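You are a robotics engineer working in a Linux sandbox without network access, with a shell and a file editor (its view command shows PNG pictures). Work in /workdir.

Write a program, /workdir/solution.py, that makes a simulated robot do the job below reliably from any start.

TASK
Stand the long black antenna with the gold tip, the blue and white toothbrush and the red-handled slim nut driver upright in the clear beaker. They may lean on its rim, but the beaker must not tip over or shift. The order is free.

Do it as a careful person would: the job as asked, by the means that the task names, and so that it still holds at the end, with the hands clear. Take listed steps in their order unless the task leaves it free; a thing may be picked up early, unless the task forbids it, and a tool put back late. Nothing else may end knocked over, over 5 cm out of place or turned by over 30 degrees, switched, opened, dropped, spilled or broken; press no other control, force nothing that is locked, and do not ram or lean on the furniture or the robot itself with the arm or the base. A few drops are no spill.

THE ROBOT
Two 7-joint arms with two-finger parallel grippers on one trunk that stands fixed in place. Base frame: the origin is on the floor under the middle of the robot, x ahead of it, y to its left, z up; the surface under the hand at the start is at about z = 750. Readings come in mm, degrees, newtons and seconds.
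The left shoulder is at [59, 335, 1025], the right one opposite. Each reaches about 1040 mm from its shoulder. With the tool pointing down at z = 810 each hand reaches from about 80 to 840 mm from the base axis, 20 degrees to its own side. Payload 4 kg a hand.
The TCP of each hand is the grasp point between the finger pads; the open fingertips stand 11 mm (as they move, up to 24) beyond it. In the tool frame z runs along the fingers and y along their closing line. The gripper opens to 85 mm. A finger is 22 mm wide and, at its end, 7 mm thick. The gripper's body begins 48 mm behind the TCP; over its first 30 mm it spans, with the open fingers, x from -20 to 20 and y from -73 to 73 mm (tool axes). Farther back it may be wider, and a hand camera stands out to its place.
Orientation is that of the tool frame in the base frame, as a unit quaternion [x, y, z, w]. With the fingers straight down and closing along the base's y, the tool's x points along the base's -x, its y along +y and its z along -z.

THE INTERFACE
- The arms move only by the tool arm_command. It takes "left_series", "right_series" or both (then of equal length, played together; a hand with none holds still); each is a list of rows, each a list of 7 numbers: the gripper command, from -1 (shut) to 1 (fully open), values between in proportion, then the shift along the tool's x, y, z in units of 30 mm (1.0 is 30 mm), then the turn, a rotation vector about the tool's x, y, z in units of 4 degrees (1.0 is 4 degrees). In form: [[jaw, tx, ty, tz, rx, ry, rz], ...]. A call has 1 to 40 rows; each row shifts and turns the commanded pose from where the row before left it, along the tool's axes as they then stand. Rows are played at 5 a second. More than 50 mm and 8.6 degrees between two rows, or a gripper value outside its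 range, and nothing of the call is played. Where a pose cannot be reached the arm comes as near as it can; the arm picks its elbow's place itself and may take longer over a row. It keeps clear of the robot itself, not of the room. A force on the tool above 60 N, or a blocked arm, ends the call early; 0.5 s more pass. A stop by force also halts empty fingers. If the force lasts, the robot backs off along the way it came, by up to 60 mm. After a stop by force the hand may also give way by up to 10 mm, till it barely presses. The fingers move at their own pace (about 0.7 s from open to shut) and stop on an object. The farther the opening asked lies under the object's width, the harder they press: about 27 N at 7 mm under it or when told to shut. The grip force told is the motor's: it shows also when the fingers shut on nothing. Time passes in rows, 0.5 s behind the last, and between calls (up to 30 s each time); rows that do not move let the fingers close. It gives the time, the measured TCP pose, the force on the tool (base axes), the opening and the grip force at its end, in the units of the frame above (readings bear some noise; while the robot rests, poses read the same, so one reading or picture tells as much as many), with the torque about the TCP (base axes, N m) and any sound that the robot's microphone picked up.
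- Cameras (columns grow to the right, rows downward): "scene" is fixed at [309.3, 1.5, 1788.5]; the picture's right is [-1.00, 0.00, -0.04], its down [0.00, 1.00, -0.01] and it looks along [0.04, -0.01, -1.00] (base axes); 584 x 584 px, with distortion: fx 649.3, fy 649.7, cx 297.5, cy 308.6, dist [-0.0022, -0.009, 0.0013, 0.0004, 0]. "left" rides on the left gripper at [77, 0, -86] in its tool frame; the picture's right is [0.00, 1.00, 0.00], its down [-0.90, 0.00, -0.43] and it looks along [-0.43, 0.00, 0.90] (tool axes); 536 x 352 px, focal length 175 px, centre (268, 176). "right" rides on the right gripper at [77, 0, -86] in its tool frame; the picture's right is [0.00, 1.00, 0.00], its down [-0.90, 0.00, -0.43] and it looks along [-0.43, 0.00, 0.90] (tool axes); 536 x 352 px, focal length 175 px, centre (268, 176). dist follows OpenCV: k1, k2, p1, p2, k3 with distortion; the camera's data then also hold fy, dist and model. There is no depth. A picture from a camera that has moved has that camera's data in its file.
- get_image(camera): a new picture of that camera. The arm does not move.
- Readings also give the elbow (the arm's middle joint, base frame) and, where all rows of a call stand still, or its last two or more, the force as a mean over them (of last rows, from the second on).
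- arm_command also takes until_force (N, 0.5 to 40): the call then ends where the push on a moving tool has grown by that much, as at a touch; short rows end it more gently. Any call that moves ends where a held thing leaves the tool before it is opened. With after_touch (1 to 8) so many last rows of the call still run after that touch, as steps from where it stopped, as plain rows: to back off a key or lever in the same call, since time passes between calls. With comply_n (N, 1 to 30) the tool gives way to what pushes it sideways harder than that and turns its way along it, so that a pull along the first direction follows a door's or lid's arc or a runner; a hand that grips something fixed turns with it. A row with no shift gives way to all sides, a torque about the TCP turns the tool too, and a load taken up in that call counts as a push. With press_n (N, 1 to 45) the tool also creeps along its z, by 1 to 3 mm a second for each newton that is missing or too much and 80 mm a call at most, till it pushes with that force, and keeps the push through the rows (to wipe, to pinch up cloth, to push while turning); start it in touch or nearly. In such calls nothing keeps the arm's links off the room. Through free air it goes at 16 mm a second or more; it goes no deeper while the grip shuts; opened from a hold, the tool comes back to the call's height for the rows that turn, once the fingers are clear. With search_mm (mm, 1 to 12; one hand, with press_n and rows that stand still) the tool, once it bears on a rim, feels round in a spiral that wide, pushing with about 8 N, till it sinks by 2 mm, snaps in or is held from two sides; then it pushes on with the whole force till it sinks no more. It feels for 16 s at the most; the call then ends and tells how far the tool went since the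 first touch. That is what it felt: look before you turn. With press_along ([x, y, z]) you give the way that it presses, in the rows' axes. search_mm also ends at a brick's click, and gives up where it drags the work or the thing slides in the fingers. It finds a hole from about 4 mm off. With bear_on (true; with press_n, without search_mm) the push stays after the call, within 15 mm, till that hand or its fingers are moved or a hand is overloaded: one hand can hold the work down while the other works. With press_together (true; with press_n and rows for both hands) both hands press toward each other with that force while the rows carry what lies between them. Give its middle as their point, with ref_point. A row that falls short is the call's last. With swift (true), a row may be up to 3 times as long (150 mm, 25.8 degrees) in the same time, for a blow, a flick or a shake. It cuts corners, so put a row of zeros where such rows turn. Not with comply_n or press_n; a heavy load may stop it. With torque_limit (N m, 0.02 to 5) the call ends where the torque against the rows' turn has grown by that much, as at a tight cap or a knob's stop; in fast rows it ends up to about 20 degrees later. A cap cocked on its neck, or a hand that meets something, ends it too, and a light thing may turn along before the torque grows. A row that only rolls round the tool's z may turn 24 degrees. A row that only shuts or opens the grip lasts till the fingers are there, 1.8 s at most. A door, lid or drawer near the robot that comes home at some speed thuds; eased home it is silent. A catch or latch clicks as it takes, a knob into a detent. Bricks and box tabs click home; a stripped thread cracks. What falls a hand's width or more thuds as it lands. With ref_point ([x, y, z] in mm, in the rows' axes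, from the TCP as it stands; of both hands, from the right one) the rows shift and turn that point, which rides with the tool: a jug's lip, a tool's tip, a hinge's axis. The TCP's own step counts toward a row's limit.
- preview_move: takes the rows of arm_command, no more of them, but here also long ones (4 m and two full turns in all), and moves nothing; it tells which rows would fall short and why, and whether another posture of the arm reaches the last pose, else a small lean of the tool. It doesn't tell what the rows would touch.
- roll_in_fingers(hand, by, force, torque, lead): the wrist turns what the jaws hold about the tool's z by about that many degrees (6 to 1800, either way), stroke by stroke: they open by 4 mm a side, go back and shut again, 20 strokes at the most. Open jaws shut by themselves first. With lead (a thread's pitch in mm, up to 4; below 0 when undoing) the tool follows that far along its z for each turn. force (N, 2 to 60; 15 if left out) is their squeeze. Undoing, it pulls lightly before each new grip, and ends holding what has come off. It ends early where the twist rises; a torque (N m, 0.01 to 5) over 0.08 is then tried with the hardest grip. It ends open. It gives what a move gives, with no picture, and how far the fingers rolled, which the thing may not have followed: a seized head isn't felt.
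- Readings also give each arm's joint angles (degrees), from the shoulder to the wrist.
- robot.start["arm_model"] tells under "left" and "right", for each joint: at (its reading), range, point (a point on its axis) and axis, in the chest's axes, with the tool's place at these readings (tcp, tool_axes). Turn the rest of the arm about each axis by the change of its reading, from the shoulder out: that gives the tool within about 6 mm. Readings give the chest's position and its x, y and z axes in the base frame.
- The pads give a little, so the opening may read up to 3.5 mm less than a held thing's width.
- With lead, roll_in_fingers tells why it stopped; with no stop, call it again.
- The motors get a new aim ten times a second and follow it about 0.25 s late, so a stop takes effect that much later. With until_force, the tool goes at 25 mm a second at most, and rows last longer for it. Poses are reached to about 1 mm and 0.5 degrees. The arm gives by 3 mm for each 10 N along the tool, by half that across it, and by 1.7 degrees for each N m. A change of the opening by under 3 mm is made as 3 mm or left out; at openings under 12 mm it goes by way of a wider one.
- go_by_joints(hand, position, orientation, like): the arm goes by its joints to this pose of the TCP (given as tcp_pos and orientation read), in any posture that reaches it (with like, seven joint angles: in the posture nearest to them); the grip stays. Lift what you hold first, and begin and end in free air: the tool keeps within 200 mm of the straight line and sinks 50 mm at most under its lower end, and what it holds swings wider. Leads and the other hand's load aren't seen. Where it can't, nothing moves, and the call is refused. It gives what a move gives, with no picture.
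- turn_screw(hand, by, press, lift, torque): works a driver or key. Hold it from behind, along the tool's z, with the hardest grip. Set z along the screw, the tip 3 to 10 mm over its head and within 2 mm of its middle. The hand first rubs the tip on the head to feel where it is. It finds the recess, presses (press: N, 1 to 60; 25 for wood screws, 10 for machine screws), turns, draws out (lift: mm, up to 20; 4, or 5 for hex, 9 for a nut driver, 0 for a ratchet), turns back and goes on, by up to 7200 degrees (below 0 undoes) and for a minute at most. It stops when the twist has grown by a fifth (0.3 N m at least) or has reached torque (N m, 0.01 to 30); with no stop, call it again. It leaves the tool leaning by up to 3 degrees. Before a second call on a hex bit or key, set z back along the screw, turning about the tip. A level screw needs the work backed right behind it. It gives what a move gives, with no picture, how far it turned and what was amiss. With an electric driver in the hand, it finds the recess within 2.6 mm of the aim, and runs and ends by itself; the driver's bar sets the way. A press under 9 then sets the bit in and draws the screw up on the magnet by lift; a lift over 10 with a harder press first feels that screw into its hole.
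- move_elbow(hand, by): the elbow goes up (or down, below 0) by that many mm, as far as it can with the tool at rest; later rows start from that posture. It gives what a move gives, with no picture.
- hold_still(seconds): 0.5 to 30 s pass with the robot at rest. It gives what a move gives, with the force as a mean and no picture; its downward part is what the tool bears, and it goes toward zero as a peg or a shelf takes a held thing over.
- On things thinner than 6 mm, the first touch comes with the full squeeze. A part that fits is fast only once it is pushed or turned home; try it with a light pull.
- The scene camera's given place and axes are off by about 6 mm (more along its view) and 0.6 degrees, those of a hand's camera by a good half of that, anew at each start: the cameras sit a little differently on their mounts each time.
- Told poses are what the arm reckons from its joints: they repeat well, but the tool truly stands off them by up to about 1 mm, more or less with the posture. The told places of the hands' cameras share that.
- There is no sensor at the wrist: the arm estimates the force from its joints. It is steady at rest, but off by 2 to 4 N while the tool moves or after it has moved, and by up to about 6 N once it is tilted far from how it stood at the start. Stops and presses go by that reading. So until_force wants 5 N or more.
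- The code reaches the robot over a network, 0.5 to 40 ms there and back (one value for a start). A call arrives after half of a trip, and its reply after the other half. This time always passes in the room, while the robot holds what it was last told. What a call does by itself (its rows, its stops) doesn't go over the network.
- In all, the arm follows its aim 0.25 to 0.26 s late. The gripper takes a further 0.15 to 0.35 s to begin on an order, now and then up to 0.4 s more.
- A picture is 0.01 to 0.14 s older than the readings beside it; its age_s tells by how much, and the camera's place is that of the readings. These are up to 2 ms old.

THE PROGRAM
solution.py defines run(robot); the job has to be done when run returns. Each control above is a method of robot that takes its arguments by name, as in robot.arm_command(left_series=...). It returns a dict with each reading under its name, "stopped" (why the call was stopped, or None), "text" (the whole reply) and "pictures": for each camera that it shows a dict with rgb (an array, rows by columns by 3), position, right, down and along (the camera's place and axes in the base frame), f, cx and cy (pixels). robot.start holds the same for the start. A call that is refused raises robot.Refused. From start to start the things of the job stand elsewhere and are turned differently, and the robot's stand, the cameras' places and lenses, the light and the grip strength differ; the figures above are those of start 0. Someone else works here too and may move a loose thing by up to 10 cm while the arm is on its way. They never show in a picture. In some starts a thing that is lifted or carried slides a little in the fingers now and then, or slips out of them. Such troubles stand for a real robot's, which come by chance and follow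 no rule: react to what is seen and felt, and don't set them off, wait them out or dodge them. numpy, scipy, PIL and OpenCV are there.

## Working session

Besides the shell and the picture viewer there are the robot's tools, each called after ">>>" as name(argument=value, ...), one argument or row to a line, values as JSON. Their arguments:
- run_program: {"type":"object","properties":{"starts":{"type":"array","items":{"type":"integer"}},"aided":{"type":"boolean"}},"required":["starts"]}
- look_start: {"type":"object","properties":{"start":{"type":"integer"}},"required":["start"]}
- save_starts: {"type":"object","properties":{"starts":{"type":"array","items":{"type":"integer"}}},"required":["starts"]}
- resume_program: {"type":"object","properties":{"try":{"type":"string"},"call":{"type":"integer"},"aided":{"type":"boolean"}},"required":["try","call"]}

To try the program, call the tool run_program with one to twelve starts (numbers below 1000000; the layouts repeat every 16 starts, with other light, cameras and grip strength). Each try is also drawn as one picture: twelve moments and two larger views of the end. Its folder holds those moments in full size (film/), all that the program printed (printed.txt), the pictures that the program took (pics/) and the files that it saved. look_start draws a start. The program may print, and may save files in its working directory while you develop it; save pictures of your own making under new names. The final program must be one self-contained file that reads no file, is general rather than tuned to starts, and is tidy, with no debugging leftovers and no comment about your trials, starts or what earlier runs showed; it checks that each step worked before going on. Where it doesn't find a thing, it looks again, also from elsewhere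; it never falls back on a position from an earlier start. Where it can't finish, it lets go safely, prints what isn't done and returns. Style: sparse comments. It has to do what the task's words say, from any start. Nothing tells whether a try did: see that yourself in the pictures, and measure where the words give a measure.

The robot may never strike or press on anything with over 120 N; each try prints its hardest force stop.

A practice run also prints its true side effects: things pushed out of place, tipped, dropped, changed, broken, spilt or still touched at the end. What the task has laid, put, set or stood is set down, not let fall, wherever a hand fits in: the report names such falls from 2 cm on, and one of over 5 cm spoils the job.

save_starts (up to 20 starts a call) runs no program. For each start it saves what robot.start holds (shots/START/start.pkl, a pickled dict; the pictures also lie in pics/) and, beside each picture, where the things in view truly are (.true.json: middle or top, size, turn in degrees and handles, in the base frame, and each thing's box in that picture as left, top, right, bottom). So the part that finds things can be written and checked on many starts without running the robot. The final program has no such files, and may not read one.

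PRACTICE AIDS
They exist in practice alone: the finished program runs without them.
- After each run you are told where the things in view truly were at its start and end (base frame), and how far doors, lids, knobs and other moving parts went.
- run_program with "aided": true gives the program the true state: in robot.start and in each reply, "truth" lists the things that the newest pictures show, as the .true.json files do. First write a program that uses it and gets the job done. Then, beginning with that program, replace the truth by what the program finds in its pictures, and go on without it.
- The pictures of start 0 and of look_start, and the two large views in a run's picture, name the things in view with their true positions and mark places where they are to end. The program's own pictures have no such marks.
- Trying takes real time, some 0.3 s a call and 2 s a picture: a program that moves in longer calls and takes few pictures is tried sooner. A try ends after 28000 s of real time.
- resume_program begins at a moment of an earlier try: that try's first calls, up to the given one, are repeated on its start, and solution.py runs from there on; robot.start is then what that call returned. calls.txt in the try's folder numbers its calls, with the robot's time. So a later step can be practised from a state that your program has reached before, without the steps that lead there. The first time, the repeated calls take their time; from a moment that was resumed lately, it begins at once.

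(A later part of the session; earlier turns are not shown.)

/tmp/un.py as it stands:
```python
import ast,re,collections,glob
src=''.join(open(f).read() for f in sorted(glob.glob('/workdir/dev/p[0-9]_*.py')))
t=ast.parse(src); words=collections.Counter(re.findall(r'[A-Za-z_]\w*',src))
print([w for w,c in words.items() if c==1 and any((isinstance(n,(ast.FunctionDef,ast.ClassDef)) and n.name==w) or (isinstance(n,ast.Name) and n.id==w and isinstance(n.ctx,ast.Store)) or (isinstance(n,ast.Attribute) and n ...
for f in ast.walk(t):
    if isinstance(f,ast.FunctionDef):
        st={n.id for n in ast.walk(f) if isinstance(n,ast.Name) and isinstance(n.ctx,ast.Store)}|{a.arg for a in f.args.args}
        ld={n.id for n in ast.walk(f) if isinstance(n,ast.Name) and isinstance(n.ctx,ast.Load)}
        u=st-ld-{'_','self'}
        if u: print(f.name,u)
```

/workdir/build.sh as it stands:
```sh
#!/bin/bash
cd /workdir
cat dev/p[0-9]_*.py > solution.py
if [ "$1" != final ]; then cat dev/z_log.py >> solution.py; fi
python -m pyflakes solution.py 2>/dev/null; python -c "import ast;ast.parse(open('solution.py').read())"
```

```bash
cd /workdir; cat dev/p5_plan.py
```

```text
# ---------------------------------------------------------------- planning

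LIFT = 95.0
SPREAD = 24.0
RELEASE = 14.0
RETREAT = 75.0
STANDOFF = 130.0
HOVER = 3.0
RIM_GAP = 3.0
CROWDED = 0.04
CAMERA = np.array([77.0, 0, -86])
# The ways the items lean: the other two stand behind the toothbrush's foot and brace it.
FORMATION = {DRIVER: rad(130), ANTENNA: rad(-145), BRUSH: 0.0}


def beaker_spheres(beaker):
    ring = heading(rad(np.arange(0, 360, 18)))
    walls = [(*(r * d + z * UP), size) for r, z, size in ((30, 66, 5.5), (23, 50, 12), (19, 16, 13)) for d in ring]
    return place_spheres(beaker, np.array(walls + [(0, 0, 36, 32)]))


def grown(spheres, by):
    return spheres + (0, 0, 0, by)


def short_of(gap, wanted, scale):
    return (np.maximum(0, wanted - gap) / scale) ** 2


def standing_pose(item, foot, lean, way, roll):
    """In the beaker's frame: foot on the floor, leaning toward `way`; at roll 0 the bend points that way."""
    u = heading(way)
    axis = u * np.sin(lean)[..., None] + UP * np.cos(lean)[..., None]
    R = frame(axis, u)[..., [2, 0, 1]] @ turn(EX, roll)
    s = item.spheres[0, 0]
    height = FLOOR_Z + s * (np.cos(lean) + np.sin(lean))
    return pose(R, np.concatenate([foot, height[..., None]], -1) - axis * s)


def wall_gap(item, T):
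    s = np.arange(4, 104, 3.0)
    centre, (wide, tall) = place(T, item.centre(s)), item.radii(s).T
    k = dot(unit(centre * (1, 1, 0)), T[..., None, :3, 1]) ** 2
    gap = np.interp(centre[..., 2], (FLOOR_Z, RIM_Z), (FLOOR_RADIUS, RIM_INNER)) - norm(centre[..., :2], axis=-1)
    above = centre[..., 2] - RIM_Z
    gap = np.where(above > 0, np.hypot(np.maximum(gap, 0), above), gap)
    return (gap - np.sqrt(wide ** 2 * k + tall ** 2 * (1 - k))).min(-1)


def lean_to_rim(item, foot, way, roll, gap):
    lean = np.full(np.shape(way), rad(24))
    for step in rad(24) / 2 ** np.arange(1, 8):
        lean = lean + np.where(wall_gap(item, standing_pose(item, foot, lean, way, roll)) > gap, step, -step)
    return lean


def item_track(item, foot, way, roll, entry):
    """The item's poses in the beaker's frame: above the rim, on the way down, and leaning just short of the rim."""
    lean = np.full(len(way), item.lean) if item.flat_foot else lean_to_rim(item, foot, way, roll, RIM_GAP)
    inside = standing_pose(item, foot, lean * entry, way, roll)
    down = [shifted(inside, inside[..., :3, 0] * d) for d in (88, 66, 46, 26, 6)]
    return np.stack(down + [shifted(standing_pose(item, foot, lean, way, roll), HOVER * UP)], 1), lean


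def track_cost(item, track, lean, inside):
    wall = wall_gap(item, track[:, 1:5]).min(1)
    beside = gaps(place_spheres(track, item.spheres), inside).min(1)
    cost = short_of(wall, 5.5, 2.5) + short_of(beside, 4, 3) + ((lean - item.lean) / rad(4.5)) ** 2
    return np.where((wall > 2.5) & (beside > -3), cost, np.inf)


def free_slots(item, inside, ways):
    """For each heading, the best foot place and entry slant among the things that are in the beaker already."""
    way, out, aside, entry = combos(ways, np.arange(-12, 19, 2.0), [-16, -8, 0, 8, 16], [0.15, 0.5, 0.85])
    keep = np.hypot(out, aside) < FLOOR_RADIUS - item.radii(5).min() - 2.5
    way, out, aside, entry = way[keep], out[keep], aside[keep], entry[keep]
    foot = (heading(way) * out[:, None] + heading(way + np.pi / 2) * aside[:, None])[:, :2]
    track, lean = item_track(item, foot, way, np.full(len(way), 0 if item.curved else np.pi / 2), entry)
    own = (aside / 9) ** 2 + item.flat_foot * ((out - 14) / 2) ** 2
    cost = track_cost(item, track, lean, inside) + own
    best = np.argmin(cost.reshape(len(ways), -1), 1) + np.arange(len(ways)) * (len(way) // len(ways))
    best = best[np.isfinite(cost[best])]
    return foot[best], way[best], entry[best], own[best]


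def grasp_pose(item, T, s, tilt, side):
    """Fingertips astride the item, on the table unless it is propped up; the tool tilted toward the item's foot."""
    toward = unit(-(T[:3, :3] @ item.tangent(s)) * (1, 1, 0))
    R = frame(toward * np.sin(tilt) - UP * np.cos(tilt), side * toward)
    tip, centre = fingertip(8.0), place(T, item.centre([s]))[0]
    p = centre - R @ (0, 0, tip - item.rest)
    ground = max(TABLE, centre[2] - item.rest - 4) if item.propped(T) else TABLE
    return pose(R, (p[0], p[1], ground + tip * np.cos(tilt) + 11 * abs(np.sin(tilt))))


def finger_crowding(views, G, opening):
    """The share of the room that the open fingers need at G that does not show bare table in the views."""
    x, y, side, up = combos((-11, 0, 11), opening / 2 + np.array([-6, 0, 6, 12]), (1, -1), (2, 14, 26))
    points = place(G, np.column_stack([x, side * (y + up / 4), fingertip(opening) - up]))
    shown = [view.on_plane(view.wood, points) for view in views]
    return sum(((1 - wood) * seen).mean() for wood, seen in shown) / max(len(views), 1)


def camera_poses(target, elevations, distances):
    """Tool poses that show the target clear of the fingers, with each one's elevation and distance."""
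    azimuth, elevation, distance, roll = combos(rad(np.arange(0, 360, 15)), rad(elevations), distances,
                                                rad(np.arange(0, 360, 30)))
    view = -heading(azimuth) * np.cos(elevation)[:, None] - UP * np.sin(elevation)[:, None]
    R = frame(view, heading(azimuth)) @ turn(UP, roll)
    sight = unit((-0.12, 0, 1))
    R = R @ frame(sight, EX).T
    return pose(R, target - apply(R, CAMERA + distance[:, None] * sight)), elevation, distance


Plan = namedtuple("Plan", "cost hand settings joints crowding track")


class World:
    """What is known of the table, and the plans that follow from it."""

    def __init__(self, body):
        self.body = body
        self.beaker, self.lying, self.standing, self.tried = None, {}, {}, []
        self.bearings, self.lost, self.unsure, self.dropped = {}, set(), False, {}
        self.cells = table_grid(10, 0, (220, 1100, -950, 950))
        self.bare = np.zeros(self.cells.shape[:2], bool)
        self.parked = {hand: self.side_posture(hand) for hand in HANDS}

    def note_bare(self, view):
        wood, seen = view.on_plane(view.wood, self.cells)
        self.bare |= seen & (wood > 0.5)

    def bareness(self, points, cells=1):
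        """The share of bare table in a square of so many cells under each point."""
        share = cv2.blur(self.bare.astype(np.float32), (cells, cells), borderType=cv2.BORDER_CONSTANT)
        index = np.round((points[..., :2] - self.cells[0, 0, :2]) / 10).astype(int)
        i, j = np.moveaxis(np.clip(index, 0, np.array(share.shape) - 1), -1, 0)
        return share[i, j] * ((i == index[..., 0]) & (j == index[..., 1]))

    def drop_risk(self, load):
        """A load is carried low, over bare table within reach, and not over the beaker: the cost of tool poses."""
        def risk(tools):
            points = place(tools, load[[0, len(load) // 2, -1], :3])
            middle, beside = points[..., 1, :], norm(points[..., :2] - self.beaker[:2, 3], axis=-1).min(-1)
            taken = 2 - (self.bareness(points, 13) + self.bareness(points, 29)).mean(-1)
            return (short_of(beside, 190, 55) + 4 * taken + short_of(TABLE - middle[..., 2], -170, 100)
                    + short_of(-norm(middle[..., :2], axis=-1), -580, 100))
        return risk if len(load) else None

    def clutter(self):
        """Spheres over every part of the table that has not been seen bare, apart from the job's own things."""
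        taken = cv2.morphologyEx((~self.bare).astype(np.uint8), cv2.MORPH_OPEN, np.ones((2, 2), np.uint8))
        cells = self.cells[1::3, 1::3][cv2.dilate(taken, np.ones((2, 2), np.uint8))[1::3, 1::3] > 0]
        own = np.vstack([self.obstacles(), self.flat_things()]) * (1, 1, 0, 1) + (0, 0, TABLE, 0)
        cells = np.column_stack([cells + 42 * UP, np.full(len(cells), 28.0)])
        return cells[gaps(cells[:, None] - (0, 0, 42, 28), own) > 18]

    def upright_things(self, but=None):
        return np.vstack([NOTHING] + [place_spheres(self.beaker @ T, item.spheres)
                                      for item, T in self.standing.items() if item is not but])

    def flat_things(self, but=None):
        return np.vstack([NOTHING] + [place_spheres(T, item.spheres)
                                      for item, T in self.lying.items() if item is not but])

    def obstacles(self):
        return NOTHING if self.beaker is None else np.vstack([beaker_spheres(self.beaker), self.upright_things()])

    def swung(self):
        """Where the beaker's contents would be after rolling some way along its rim."""
        return np.vstack([NOTHING] + [place_spheres(self.beaker @ pose(turn(UP, angle), 0 * UP) @ T, item.spheres[::2])
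                                      for item, T in self.standing.items() for angle in rad([-45, -22, 22, 45])])

    def halo(self):
        """All the room that the beaker's contents could take up."""
        filled = self.beaker is not None and (self.standing or self.lost or self.unsure)
        return place_spheres(self.beaker, np.array([(0, 0, 138, 105.0)])) if filled else NOTHING

    def side_posture(self, hand):
        """A posture with the hand raised at the arm's own side."""
        arm = self.body.arms[hand]
        poses = pose(frame(-UP, heading(rad(np.arange(0, 360, 30)))), (290, arm.side * 610, TABLE + 300))
        options = arm.postures(poses).reshape(-1, 7)
        return options[np.argmin(arm.strain(options) + 0.1 * np.abs(options[:, [4, 6]]).sum(1))]

    def beside_parked(self, hand):
        return self.body.other(hand, self.parked[OTHER[hand]])

    def clutter_cost(self, hand, shape, clutter):
        def cost(_, q):
            spheres = np.concatenate(self.body.arms[hand].spheres(q, shape[8:]), -2)
            return np.minimum(short_of(gaps(spheres, clutter), 12, 15), 6)
        return cost

    def grasps(self, item, holds=None, tilts=None):
        """Ways to take the lying item, best first."""
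        T, found = self.lying[item], []
        solid, flat, clutter = self.obstacles(), self.flat_things(item), self.clutter()
        views = [view.without(grown(place_spheres(T, item.spheres), 2)) for view in self.dropped.get(item, ())]
        for settings in zip(*combos(holds or item.holds, rad(tilts or item.tilts), [1, -1])):
            G, shape = grasp_pose(item, T, *settings), gripper_spheres(item.width(settings[0]) + SPREAD)
            path = shifted(G, np.linspace(LIFT, 0, 6)[:, None] * UP)
            closing = place_spheres(G, np.vstack([shape, gripper_spheres(item.width(settings[0]))]))
            gap = min(gaps(place_spheres(path, shape), solid).min(), gaps(closing, flat) + 2)
            if gap < 2:
                continue
            cost = short_of(gap, 14, 6) + abs(settings[0] - item.best_hold) / 40 + abs(settings[1]) / rad(20)
            crowding = finger_crowding(views, G, item.width(settings[0]) + SPREAD)
            cost += 2 * (1 - self.bareness(place(G, shape[:4, :3])).mean()) + 25 * crowding
            for hand in HANDS:
                choice = self.body.choose(hand, path[None, [0, 3, 5]], np.array([cost]), NOTHING, shape,
                                          self.beside_parked(hand), self.clutter_cost(hand, shape, clutter),
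                                          self.parked[hand])
                if choice:
                    repeats = self.tried.count((item, hand, settings))
                    found.append(Plan(choice[0] + 0.7 * repeats, hand, settings, choice[2][0], crowding, None))
        return sorted(found, key=lambda plan: plan.cost)

    def slots(self, item, turns=rad(np.arange(0, 360, 15))):
        bearing = self.bearings.get(item, 0.0)
        inside = place_spheres(inverse(self.beaker), self.upright_things())
        foot, way, entry, cost = free_slots(item, inside, bearing + turns)
        return foot, way, entry, cost + (item in self.bearings) * np.minimum((wrap(way - bearing) / rad(20)) ** 2, 4)

    def arrange(self):
        """Settles which way each item is to lean, by playing the rest of the job through for each choice."""
        grasps = {item: list({(plan.hand, plan.settings[2]): plan for plan in self.grasps(item)[::-1]}.values())
                  for item in ITEMS if item in self.lying}
        leans = {item: np.arctan2(*item.middle(T)[[1, 0]]) for item, T in self.standing.items()}
        least = np.inf
        for way, side in zip(*combos(rad(np.arange(0, 360, 20)), (1, -1))):
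            trial = copy.copy(self)
            trial.lying, trial.standing = dict(self.lying), dict(self.standing)
            trial.bearings = {item: way + side * offset for item, offset in FORMATION.items()}
            total = sum((wrap(lean - trial.bearings[item]) / rad(20)) ** 2 for item, lean in leans.items())
            for item in grasps:
                plan = total < least and trial.plan(item, trial.slots(item, np.zeros(1)), grasps[item])
                total += plan.cost if plan else 25
                if plan:
                    trial.standing[item] = inverse(self.beaker) @ shifted(plan.track[-1], -HOVER * UP)
                    del trial.lying[item]
            if total < least:
                least, self.bearings = total, trial.bearings

    def insertion(self, item, hand, hold, slots, since, other, near=None):
        """The best way into the beaker for an item that sits in the hand at `hold`: (cost, item track, joints)."""
        k, roll = combos(np.arange(len(slots[0])), rad(np.arange(0, 360, 15)))
        if not len(k):
            return None
        foot, way, entry, cost = (a[k] for a in slots)
        track, lean = item_track(item, foot, way, roll, entry)
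        upright = self.upright_things()
        cost = cost + track_cost(item, track, lean, place_spheres(inverse(self.beaker), upright))
        cost += 1.2 * (1 - np.cos(roll)) if item.curved else 0.5 * item.flattened * np.cos(roll) ** 2
        track = self.beaker @ track
        for other_item, T in self.lying.items():
            if other_item is not item:
                shape = place_spheres(grasp_pose(other_item, T, other_item.best_hold, 0, 1), gripper_spheres(35))
                cost += 0.5 * np.minimum(short_of(gaps(place_spheres(track[:, -1], item.spheres), shape), 35, 15), 6)
        tools = track @ inverse(hold)
        width = item.width(item.best_hold)
        shut, open_ = gripper_spheres(width), gripper_spheres(width + RELEASE)
        away = tools[:, -1:] @ pose(np.eye(3), -UP * np.linspace(0, RETREAT, 4)[:, None])
        solid = self.obstacles()
        gap = np.minimum(gaps(place_spheres(tools, shut), solid).min(1), gaps(place_spheres(away, open_), solid).min(1))
        low = lowest(place_spheres(away, open_)).min(1) - TABLE
        cost += short_of(gap, 20, 7) + short_of(low, 50, 25)
        cost += np.minimum(short_of(gaps(place_spheres(tools[:, ::2], shut), self.swung()).min(1), 15, 18), 2)
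        wait = shifted(tools[:, 0], -STANDOFF * unit(tools[:, 0, :3, 2] * (1, 1, 0)) + 15 * UP)
        keep = np.isfinite(cost) & (gap > 5) & (low > 18)
        if near is not None:
            keep &= norm(rotvec(tr(near[:3, :3]) @ tools[:, 0, :3, :3]), axis=-1) < rad(30)
            wait = np.broadcast_to(near, wait.shape)
        paths = np.stack([wait, tools[:, 0], tools[:, 4], away[:, -1], tools[:, 5]], 1)[keep]
        shape = np.vstack([shut, place_spheres(hold, item.spheres[::2])])
        choice = self.body.choose(hand, paths, cost[keep], solid, shape, other,
                                  self.clutter_cost(hand, shut, self.clutter()), since, near is not None)
        return choice and (choice[0], track[keep][choice[1]], choice[2])

    def plan(self, item, slots, grasps):
        """The best of the grasps for which there is also a way into the beaker."""
        T, best = self.lying[item], None
        for grasp in sorted(grasps, key=lambda plan: plan.cost):
            if best and grasp.cost + 0.5 > best.cost:
                break
            hold = inverse(grasp_pose(item, T, *grasp.settings)) @ T
            way = self.insertion(item, grasp.hand, hold, slots, grasp.joints, self.beside_parked(grasp.hand))
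            if way and (not best or grasp.cost + way[0] < best.cost):
                best = grasp._replace(cost=grasp.cost + way[0], track=way[1])
        return best

    def any_grasp(self, item):
        """For an item that cannot go into the beaker from where it lies: the best grasp anywhere along it."""
        found = self.grasps(item, range(14, int(item.length) - 12, 12), (0, 20, -20, 40, -40))
        return found[0] if found else None

    def way_clear(self, item, T, G):
        """The shift along the table after which the grasped item can be lifted clear of the beaker."""
        own = place_spheres(T, item.spheres)
        both = np.vstack([own, place_spheres(G, gripper_spheres(8))])
        way, distance = combos(rad(np.arange(0, 360, 30)), (0, 20, 45, 80))
        aside, t = heading(way) * distance[:, None], np.linspace(0, 1, 7)[:, None]
        slide, rise = (pose(np.eye(3), by) for by in (aside[:, None] * t, aside[:, None] + t * LIFT * UP))
        sliding, rising = (gaps(place_spheres(P, both), self.obstacles()) for P in (slide, rise))
        cost = short_of(sliding.min(1), min(sliding[0, 0], 10), 1) + short_of(rising.min(1), 15, 5) + distance / 40
        cost += (distance > 0) * 6 * (1 - self.bareness(place(slide, own[:, :3])).mean((1, 2)))
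        return aside[np.argmin(cost)]

    def laying(self, item, hand, hold):
        """Where to lay a held item down, on open table: the tool's pose there and the joints above it, or None."""
        axis = hold[:3, :3] @ unit(item.centre(item.length) - item.centre(0))
        pitch = np.clip(np.arctan(axis[2] / (axis[0] or 1e-6)), -rad(45), rad(45))
        x, y, yaw = combos(np.arange(300, 620, 45), np.arange(-330, 400, 45), rad(np.arange(0, 360, 30)))
        R = frame(-UP, heading(yaw)) @ turn(EY, pitch)
        load = place_spheres(hold, item.spheres)
        shape = np.vstack([gripper_spheres(8 + SPREAD), load[::2]])
        tools = pose(R, np.column_stack([x, y, TABLE - lowest(place_spheres(pose(R, 0 * UP), shape))]))
        laid, here = place_spheres(tools, load), self.body.tool(hand)[:2, 3]
        spot = laid[..., :2].mean(1)
        cost = 12 * (1 - self.bareness(laid[..., :3], 11).mean(1)) + norm(spot - here, axis=1) / 250
        cost += short_of(gaps(laid, self.obstacles()), 170, 50) + norm(spot - (430, 0), axis=1) / 150
        cost += short_of(gaps(laid, self.flat_things(item)), 55, 15)
        best = np.argsort(cost)[:400]
        paths = shifted(tools[best, None], np.array([[LIFT + 15], [0]]) * UP)
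        way = self.body.choose(hand, paths, cost[best], self.obstacles(), shape, self.beside_parked(hand))
        return way and (tools[best[way[1]]], way[2][0])

    def lookout(self, hand, target, elevations, distances, other, extra=None):
        """Joints that point the hand's camera at the target, or None."""
        poses, elevation, distance = camera_poses(target, elevations, distances)
        cost = np.abs(np.degrees(elevation) - elevations[0]) / 25 + np.abs(distance - distances[0]) / 60
        cost = cost + extra(poses) if extra else cost
        shape, solid = gripper_spheres(85), np.vstack([grown(self.obstacles(), 25), grown(self.halo(), 10)])
        spheres = place_spheres(poses, shape)
        keep = (gaps(spheres, other) > 40) & (gaps(spheres, solid) > 5)
        keep &= lowest(spheres) > Body.CRUISE + 5
        choice = self.body.choose(hand, poses[keep, None], cost[keep], solid, shape, grown(other, 10))
        return choice and choice[2][0]

    def sight_cost(self, tools, points, hidden):
        """For tool poses: how much of the points their camera would miss, or see against anything but bare table."""
        eyes = place(tools, CAMERA[None])
        rays = unit(points - eyes)
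        x, y, z = np.moveaxis(rays @ tools[:, :3, :3], -1, 0)
        missed = (x > 0.28 * z) | (x < -0.65 * z) | (np.abs(y) > 1.1 * z)
        missed |= in_line(rays, hidden[:, :3] - eyes, hidden[:, 3])
        behind = eyes + rays * (TABLE - eyes[..., 2:]) / np.minimum(rays[..., 2:], -0.01)
        return 7 * missed.mean(1) + 2.5 * (1 - self.bareness(behind).mean(1))
```

```bash
cd /workdir; cat dev/p2_models.py; cat dev/z_log.py | head -120
```

```text
# ---------------------------------------------------------------- the things' shapes

RED, BLUE, DARK, PALE, GLASS = range(5)
RIM_Z, FLOOR_Z = 70.0, 3.0
RIM_INNER, RIM_OUTER, FLOOR_RADIUS = 31.3, 34.0, 27.0
Marks = namedtuple("Marks", "rating evenness presence held")


def outline(colour, centres, tangents, radii, sides, weight=1.0, depth=None):
    """Edge elements: centre, tangent, side (0 at an end), two radii, colour, weight, depth of the colour."""
    centres = np.atleast_2d(centres)
    n = len(centres)
    radii = np.broadcast_to(radii, (n, 2))
    depth = radii.min(1) if depth is None else np.full(n, depth)
    return np.vstack([np.column_stack([centres, np.broadcast_to(unit(tangents), (n, 3)), np.full(n, side), radii,
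                                       np.full(n, colour), np.full(n, weight), depth]) for side in sides])


class Item:
    """A long thing. Its frame starts at the end that goes down; x runs along it, z is up while it lies."""

    def __init__(self, name, colour, rest, profile, bands, holds, tilts, clear, lean,
                 flattened=False, curved=False, flat_foot=False):
        self.name, self.colour, self.rest = name, colour, rest
        self.flattened, self.curved, self.flat_foot = flattened, curved, flat_foot
        self.holds, self.best_hold, self.tilts, self.clear = holds, holds[0], tilts, clear
        self.lean, self.profile = rad(lean), np.array(profile, float)
        self.length = self.profile[-1, 0]
        parts = []
        for band_colour, a, b, weight, ends in bands:
            s = np.linspace(a + 4, b - 4, max(2, int((b - a) / 7)))
            parts.append(outline(band_colour, self.centre(s), self.tangent(s), self.radii(s), (1, -1), weight))
            for s, way, kind in ((a, -1, ends[0]), (b, 1, ends[1])):
                r = self.radii(s - way * 5).min() if kind == "o" else 0.0
                if kind != "-":
                    parts.append(outline(band_colour, self.centre(s - way * r), way * self.tangent(s),
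                                         (r, self.radii(s).min() - r if kind == "|" else 0), (0,), 2.5 * weight, 9))
        self.edges = np.vstack(parts)
        first = self.radii(5).min()
        s = np.linspace(0.8 * first, self.length - 4, int(self.length / 6))
        self.spheres = np.column_stack([self.centre(s), self.radii(s).max(-1)])

    def centre(self, s):
        s = np.asarray(s, float)
        return np.stack([s] + [np.interp(s, self.profile[:, 0], self.profile[:, k]) for k in (1, 2)], -1)

    def tangent(self, s):
        s = np.clip(s, 10, self.length - 10)
        return unit((self.centre(s + 10) - self.centre(s - 10)) * (1, 1, 0))

    def section(self, s):
        return pose(frame(UP, self.tangent(s)), self.centre(s))

    def radii(self, s):
        return np.stack([np.interp(s, self.profile[:, 0], self.profile[:, k]) for k in (3, 4)], -1)

    def width(self, s):
        return 2 * self.radii(s)[0]

    def lying(self, x, y, yaw, flipped=0):
        R = turn(UP, yaw) @ turn(EX, np.pi * flipped)
        return pose(R, np.stack(np.broadcast_arrays(x, y, TABLE + self.rest), -1) - R[..., 0] * self.length / 2)

    def on_edge(self, T, side):
        return shifted(T @ pose(turn(EX, side * np.pi / 2), 0 * UP), (self.profile[:, 3].max() - self.rest) * UP)

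    def middle(self, T):
        return place(T, self.centre([self.length / 2]))[..., 0, :]

    def propped(self, T, by=9):
        return place(T, self.spheres[:, :3])[:, 2].max() > TABLE + self.rest + by

    def apart(self, A, B):
        return norm(place(A, self.spheres[:, :3]) - place(B, self.spheres[:, :3]), axis=1).max()


# Profiles: place along the thing, offsets of its middle, half width, half height.
# Bands: colour, from, to, weight, and whether each end is round, a flat border or not drawn.
DRIVER = Item("nut driver", RED, 8.7,
              [(0, 0, 0, 7.5, 7), (4, 0, 0, 9.5, 9), (64, 0, 0, 9.5, 9), (75, 0, 0, 5.5, 5.5), (76, 0, 0, 3, 3),
               (135, 0, 0, 3, 3), (139, 0, 0, 5.7, 5.7), (156, 0, 0, 5.7, 5.7)],
              [(RED, 0, 75, 1, "o|"), (PALE, 76, 135, 0.4, "--"), (PALE, 137, 156, 0.4, "-o")],
              holds=(118, 104), tilts=(0, 12, 24), clear=Marks(0.45, 0.2, 0.26, 0.3), lean=2, flat_foot=True)
ANTENNA = Item("antenna", DARK, 4.5,
               [(s, y, 0, 4.5, 4.5) for s, y in ((0, 0), (44, -0.4), (77, -0.2), (110, 2.2), (132, 5.1), (154, 9.2),
                                                 (176, 15.8), (191, 22), (206, 30.5))],
               [(DARK, 12, 206, 1, "|o")],
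               holds=(115, 103), tilts=(0,), clear=Marks(0.5, 0.3, 0.42, 0.45), lean=9, curved=True)
BRUSH = Item("toothbrush", BLUE, 4.5,
             [(0, 0, 0, 5, 3.5), (8, 0, 0, 6.5, 4.3), (40, 0, 0, 7.4, 4.5), (75, 0, 0, 7, 4.3), (95, 0, 0, 5.3, 3.6),
              (125, 0, 0, 4, 3), (152, 0, 0, 3.6, 2.6), (160, 0, 0, 5, 2.6), (163, 0, 5, 6, 7), (190, 0, 5, 5.5, 7)],
             [(PALE, 0, 23, 0.5, "o-"), (BLUE, 23, 95, 1, "||"), (PALE, 95, 158, 0.5, "--"),
              (PALE, 163, 190, 0.3, "-o")],
             holds=(125, 108), tilts=(0,), clear=Marks(0.36, 0.12, 0.22, 0.26), lean=17, flattened=True)
ITEMS = (DRIVER, ANTENNA, BRUSH)


class Beaker:
    name, clear = "beaker", Marks(0.35, 0.03, None, None)

    def __init__(self):
        ring, floor = heading(rad(np.arange(0, 360, 7.5))), heading(rad(np.arange(0, 360, 12)))
        self.edges = np.vstack([
            outline(GLASS, ring * 32.7 + UP * (RIM_Z - 0.7), np.cross(UP, ring), 1.3, (1, -1), 0.7),
            outline(GLASS, floor * FLOOR_RADIUS + UP * FLOOR_Z, np.cross(floor, UP), 0.0, (1,), 1, 20)])

    def middle(self, T):
        return T[..., :3, 3] + 45 * UP


def fingertip_edges():
    corners = np.array([(8.2, 51, 6), (8.2, 51, 9.8), (8.2, 43, 9.8), (-11, 43, 9.8), (-11, 43, -22)])
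    parts = []
    for side in (1, -1):
        line = corners * (1, side, 1)
        for a, b, n in zip(line, line[1:], (2, 4, 7, 8)):
            parts.append(outline(DARK, np.linspace(a, b, n + 2)[1:-1], b - a, 0.0, (-side,), 1, 5))
    return np.vstack(parts)


BEAKER, FINGERTIP_EDGES = Beaker(), fingertip_edges()


# ---- dev logging
import time as _time, pickle as _pickle, traceback as _tb, functools as _ft
np.set_printoptions(precision=1, suppress=True, linewidth=170)
_S = dict(clock=0, truth={}, n=0, rec=[])
_TN = {'nut driver': 'nut driver', 'toothbrush': 'toothbrush', 'antenna': 'long antenna', 'beaker': 'beaker'}
_WATCH = False
_F = open('log.txt', 'w')
def _p(*a): print(f"[{_S['clock']:4.0f}]", *a, file=_F, flush=True)
def _tru(name):
    t = _S['truth'].get(_TN[name])
    return '' if not t else f"TRUE{[int(v) for v in t['centre']]} y{t['yaw']:.0f} t{t['tilt']} z{int(t['foot_top_z'][0])}"
class _R:
    def __init__(s, r):
        s.r, s.start, s.Refused = r, r.start, r.Refused
        for t in r.start.get('truth') or []: _S['truth'][t['name']] = t
    def __getattr__(s, n):
        f = getattr(s.r, n)
        def g(**k):
            r = f(**k); _S['n'] += 1
            _S['clock'] = r.get('clock', _S['clock'])
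            for t in r.get('truth') or []: _S['truth'][t['name']] = t
            if r.get('stopped') or r.get('sound'): _p('  STOP', _S['n'], n, (r.get('stopped') or '')[:75], '|', r.get('sound'))
            extra = [l for l in r['text'].split('\n') if ':' not in l[:24] and l.strip() and 'joints allow' not in l]
            if extra and n != 'get_image' and not r.get('stopped'): _p('  TEXT', _S['n'], extra)
            if n == 'get_image': r['pictures'][k['camera']]['n'] = _S['n']
            elif _WATCH and 'truth' in r and 'job' in _S and (_S['job'].world.standing or _S['job'].held):
                j = _S['job']; tr_ = {t['name']: t for t in s.r.get_image(camera='scene')['truth']}; _S['n'] += 1
                for name in [i.name for i in j.world.standing] + ['beaker']:
                    t = tr_.get(_TN[name]); old = _S.setdefault('seen', {}).get(name)
                    if t:
                        if old and norm(np.subtract(t['centre'], old[0])) > 2.5: _p('  MOVED', name, old, '->', t['centre'], '#', _S['n'] - 1, n, k.get('hand') or [x for x in k if 'series' in x])
                        _S['seen'][name] = (t['centre'], _S['n'] - 1)
            return r
        return g
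def _wrap(owner, name, show):
    f = getattr(owner, name) if owner else globals()[name]
    @_ft.wraps(f)
    def g(*a, **k):
        t = _time.process_time(); r = f(*a, **k)
        m = show(r, *a, **k)
        if m is not None: _p(name, m, f"({_time.process_time() - t:.1f}s #{_S['n']})")
        return r
    setattr(owner, name, g) if owner else globals().__setitem__(name, g)
def _rec(tag, views, things):
    _S['rec'].append((tag, _S['n'], [(v.picture.get('n', 0), v.picture, v.pose, np.packbits(v.visible)) for v in views], [(t.name, T) for t, T in things]))
def _desc(item, T):
    ax = T[:3, 0]
    return f"foot{T[:3,3]} lean{np.degrees(np.arccos(ax[2])):.1f}@{np.degrees(np.arctan2(ax[1],ax[0])):.0f}"
def _s_recog(r, job, view, thing, near=None):
    if r is None:
        _rec('norecog', [view], [] if near is None else [(thing, near)]); return f"{thing.name} NONE {_tru(thing.name)}"
    _rec('recog', [view], [(thing, r)])
    return f"{thing.name} {thing.middle(r)} yaw{np.degrees(np.arctan2(r[1,0],r[0,0])):.0f} q{rated([view],thing.edges,r)[0]:.2f} e{evenness(view,thing,r):.2f} {_tru(thing.name)}"
def _s_held(r, view, item, tool, hold, wide=False):
    views = [view]; r = rated(views, item.edges, r)
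    T = tool @ hold; pivot = item.centre(place(inverse(hold), 15 * UP[None])[0, 0])
    if wide and item.apart(T, r[1]) < 8: return None
    d = inverse(T) @ r[1]; _rec('held', views, [(item, r[1]), (BEAKER, _S['job'].world.beaker)])
    return f"{item.name} wide={wide} q{r[0]:.2f} {rated(views,item.edges,T)[0]:.2f} ev{evidence(view,item.edges,r[1])*100:.1f} d{place(d,pivot[None])[0]-pivot} r{np.degrees(rotvec(d[:3,:3]))} mid{item.middle(r[1])} {_desc(item, r[1])} {_tru(item.name)}"
def _s_stand(r, views, item, beaker, guess=None):
    if guess is not None: return None
    return f"{item.name} global={guess is None} q{r[0]:.2f} mid{item.middle(beaker@r[1])} {_desc(item, r[1])} {_tru(item.name)}"
_wrap(Job, 'recognise', _s_recog)
_wrap(None, 'fit_held', _s_held)
_wrap(None, 'fit_standing', _s_stand)
_wrap(Job, 'check_hold', lambda r, j, outside: f"{r} beaker {j.world.beaker[:2,3]} w{j.body.width(j.held[1])} {_tru('beaker')}")
def _s_fb(r, views, T, spread=3.0):
    import sys
    who = sys._getframe(2).f_code.co_name
    if who in ('check_hold', 'check_beaker', 'find_beaker'): return f"{who} {r[:2,3]} q{rated(views, BEAKER.edges, r)[0]:.2f}"
_wrap(None, 'fit_beaker', _s_fb)
_wrap(Job, 'check_contents', lambda r, j, v: (_rec('survey', v, [(i, j.world.beaker @ T) for i, T in j.world.standing.items()] + [(BEAKER, j.world.beaker)]) or '') + ''.join(f"\n      IN {i.name} {_desc(i, T)} mid{i.middle(j.world.beaker @ T)} {_tru(i.name)}" for i, T in j.world.standing.items()) + f" lost={[i.name for i in j.world.lost]}")
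_wrap(Job, 'lower', lambda r, j, t: f"{r} {_desc(j.held.item, j.in_beaker_frame())} want {_desc(j.held.item, t[5])} F{j.body.reading[j.held.hand + '_force']}")
_print = print
def print(*a, **k):
    if 'file' not in k: _print(f"[{_S['clock']:4.0f}] PRINT", *a, file=_F, flush=True)
    _print(*a, **k)
_wrap(Job, 'check_beaker', lambda r, j, *a: f"beaker {j.world.beaker[:2,3]} {_tru('beaker')}")
_wrap(Job, 'find_beaker', lambda r, j, *a: f"beaker {j.world.beaker[:2,3]} {_tru('beaker')} mounts {[j.mounts[h][:3,3] for h in HANDS]}")
_wrap(Job, 'pick', lambda r, j, it, pl: f"{it.name} {r} w{j.body.width(pl.hand)} F{j.body.reading[pl.hand + '_finger_force']}" + (f" z{j.held[3][2,3]-TABLE:.1f}" if j.held else ''))
_wrap(None, 'presence', lambda r, v, it, T, q: f"{it.name} {r > it.clear.presence} {r:.2f} q{q:.2f}")
_wrap(Body, 'follow', lambda r, b, h, route, c: None if r is None else f'REFUSED {h} {np.degrees(r[0])} tool{b.tool(h)[:3,3]}')
_route = Body.route
def _rt(b, hand, goal, zones, *a):
    try: return _route(b, hand, goal, zones, *a)
    except Barred: _p('BARRED', hand, [round(float(z[0,3])) for z in zones[1:] if len(z)], b.room(hand, np.array([b.joints(hand), goal]), zones, b.other(hand), b.hand_spheres(hand)).round().tolist()); raise
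Body.route = _rt
_wrap(None, 'has_moved', lambda r, v, it, *a: f'{it.name} MOVED' if r else None)
def _s_rest(r, views, item, flat):
    _rec('rest', views, [(item, r[1])]); return f"{item.name} q{r[0]:.2f} flat{agreement(views, item.edges, fit_lying(views, item, flat)):.2f} ends{place(r[1], item.centre([0, item.length])).round().tolist()} {_tru(item.name)}"
_wrap(None, 'fit_resting', _s_rest)
_wrap(None, 'fit_across', lambda r, v, it, b: f'{it.name} {r[0]:.2f} {it.middle(r[1])}' if r[0] > it.clear.presence else None)
_wrap(World, 'way_clear', lambda r, *a: str(r) if r.any() else None)
_wrap(World, 'any_grasp', lambda r, w, it: f"{it.name} {r and (round(float(r[0]),1), r[1], int(r[2][0]), round(np.degrees(r[2][1])), int(r[2][2]), round(float(r.crowding), 2))}")
_wrap(World, 'laying', lambda r, *a: str(r and r[0][:3, 3]))
_cg = Job.check_grip
def _cg2(j):
    try: _cg(j)
    except Slip:
        T = j.body.tool(j.held.hand) @ j.held.hold; _p('SLIP', j.held.item.name, 'mid', j.held.item.middle(T).round(), 'axis', T[:3, 0]); raise
Job.check_grip = _cg2
_wrap(World, 'arrange', lambda r, w: str({k.name: round(np.degrees(wrap(v))) for k, v in w.bearings.items()}))
_wrap(World, 'plan', lambda r, w, it, *a: None if w is not _S['job'].world else f"{it.name} {r and (round(float(r[0]),1), r[1], int(r[2][0]), round(np.degrees(r[2][1])), int(r[2][2]))}")
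_wrap(World, 'insertion', lambda r, w, it, h, hold, sl, since, other, near=None: None if not _S['job'].held or w is not _S['job'].world else f"near={near is not None} " + (f"{r[0]:.1f} {_desc(it, inverse(w.beaker)@r[1][-1])}" if r else 'NONE'))
_run = run
_init = Job.__init__
def _i(s, r): _S['job'] = s; _init(s, r)
Job.__init__ = _i
def run(robot):
    try: _run(_R(robot))
    except Exception as e: _p(_tb.format_exc()); print('CRASH', repr(e))
    _p('end calls', _S['n'], 'cpu', round(_time.process_time()))
    _pickle.dump(_S['rec'], open('rec.pkl', 'wb'))
```

```bash
cd /workdir; ./build.sh final; wc -l solution.py; python /tmp/un.py; grep -n "#" solution.py | head -60; grep -n "open(\|pickle\|import " solution.py; cp solution.py /tmp/final_041.py
```

```text
1823 solution.py
['numpy', 'run']
19:# ---------------------------------------------------------------- geometry
124:# ---------------------------------------------------------------- the robot's shape and joints
229:# ---------------------------------------------------------------- the things' shapes
305:# Profiles: place along the thing, offsets of its middle, half width, half height.
306:# Bands: colour, from, to, weight, and whether each end is round, a flat border or not drawn.
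352:# ---------------------------------------------------------------- seeing
761:# ---------------------------------------------------------------- moving
984:# ---------------------------------------------------------------- planning
995:# The ways the items lean: the other two stand behind the toothbrush's foot and brace it.
1334:# ---------------------------------------------------------------- the job
1349:    # Getting about
1374:    # Looking
1543:    # Taking an item
1621:    # Standing it in the beaker
1739:    # The whole job
1744:            # A lost item that is not found on the table is looked for in the beaker again.
2:import copy
3:from collections import namedtuple
5:import cv2
6:import numpy as np
7:from scipy.sparse.csgraph import dijkstra
8:from scipy.spatial.transform import Rotation
```

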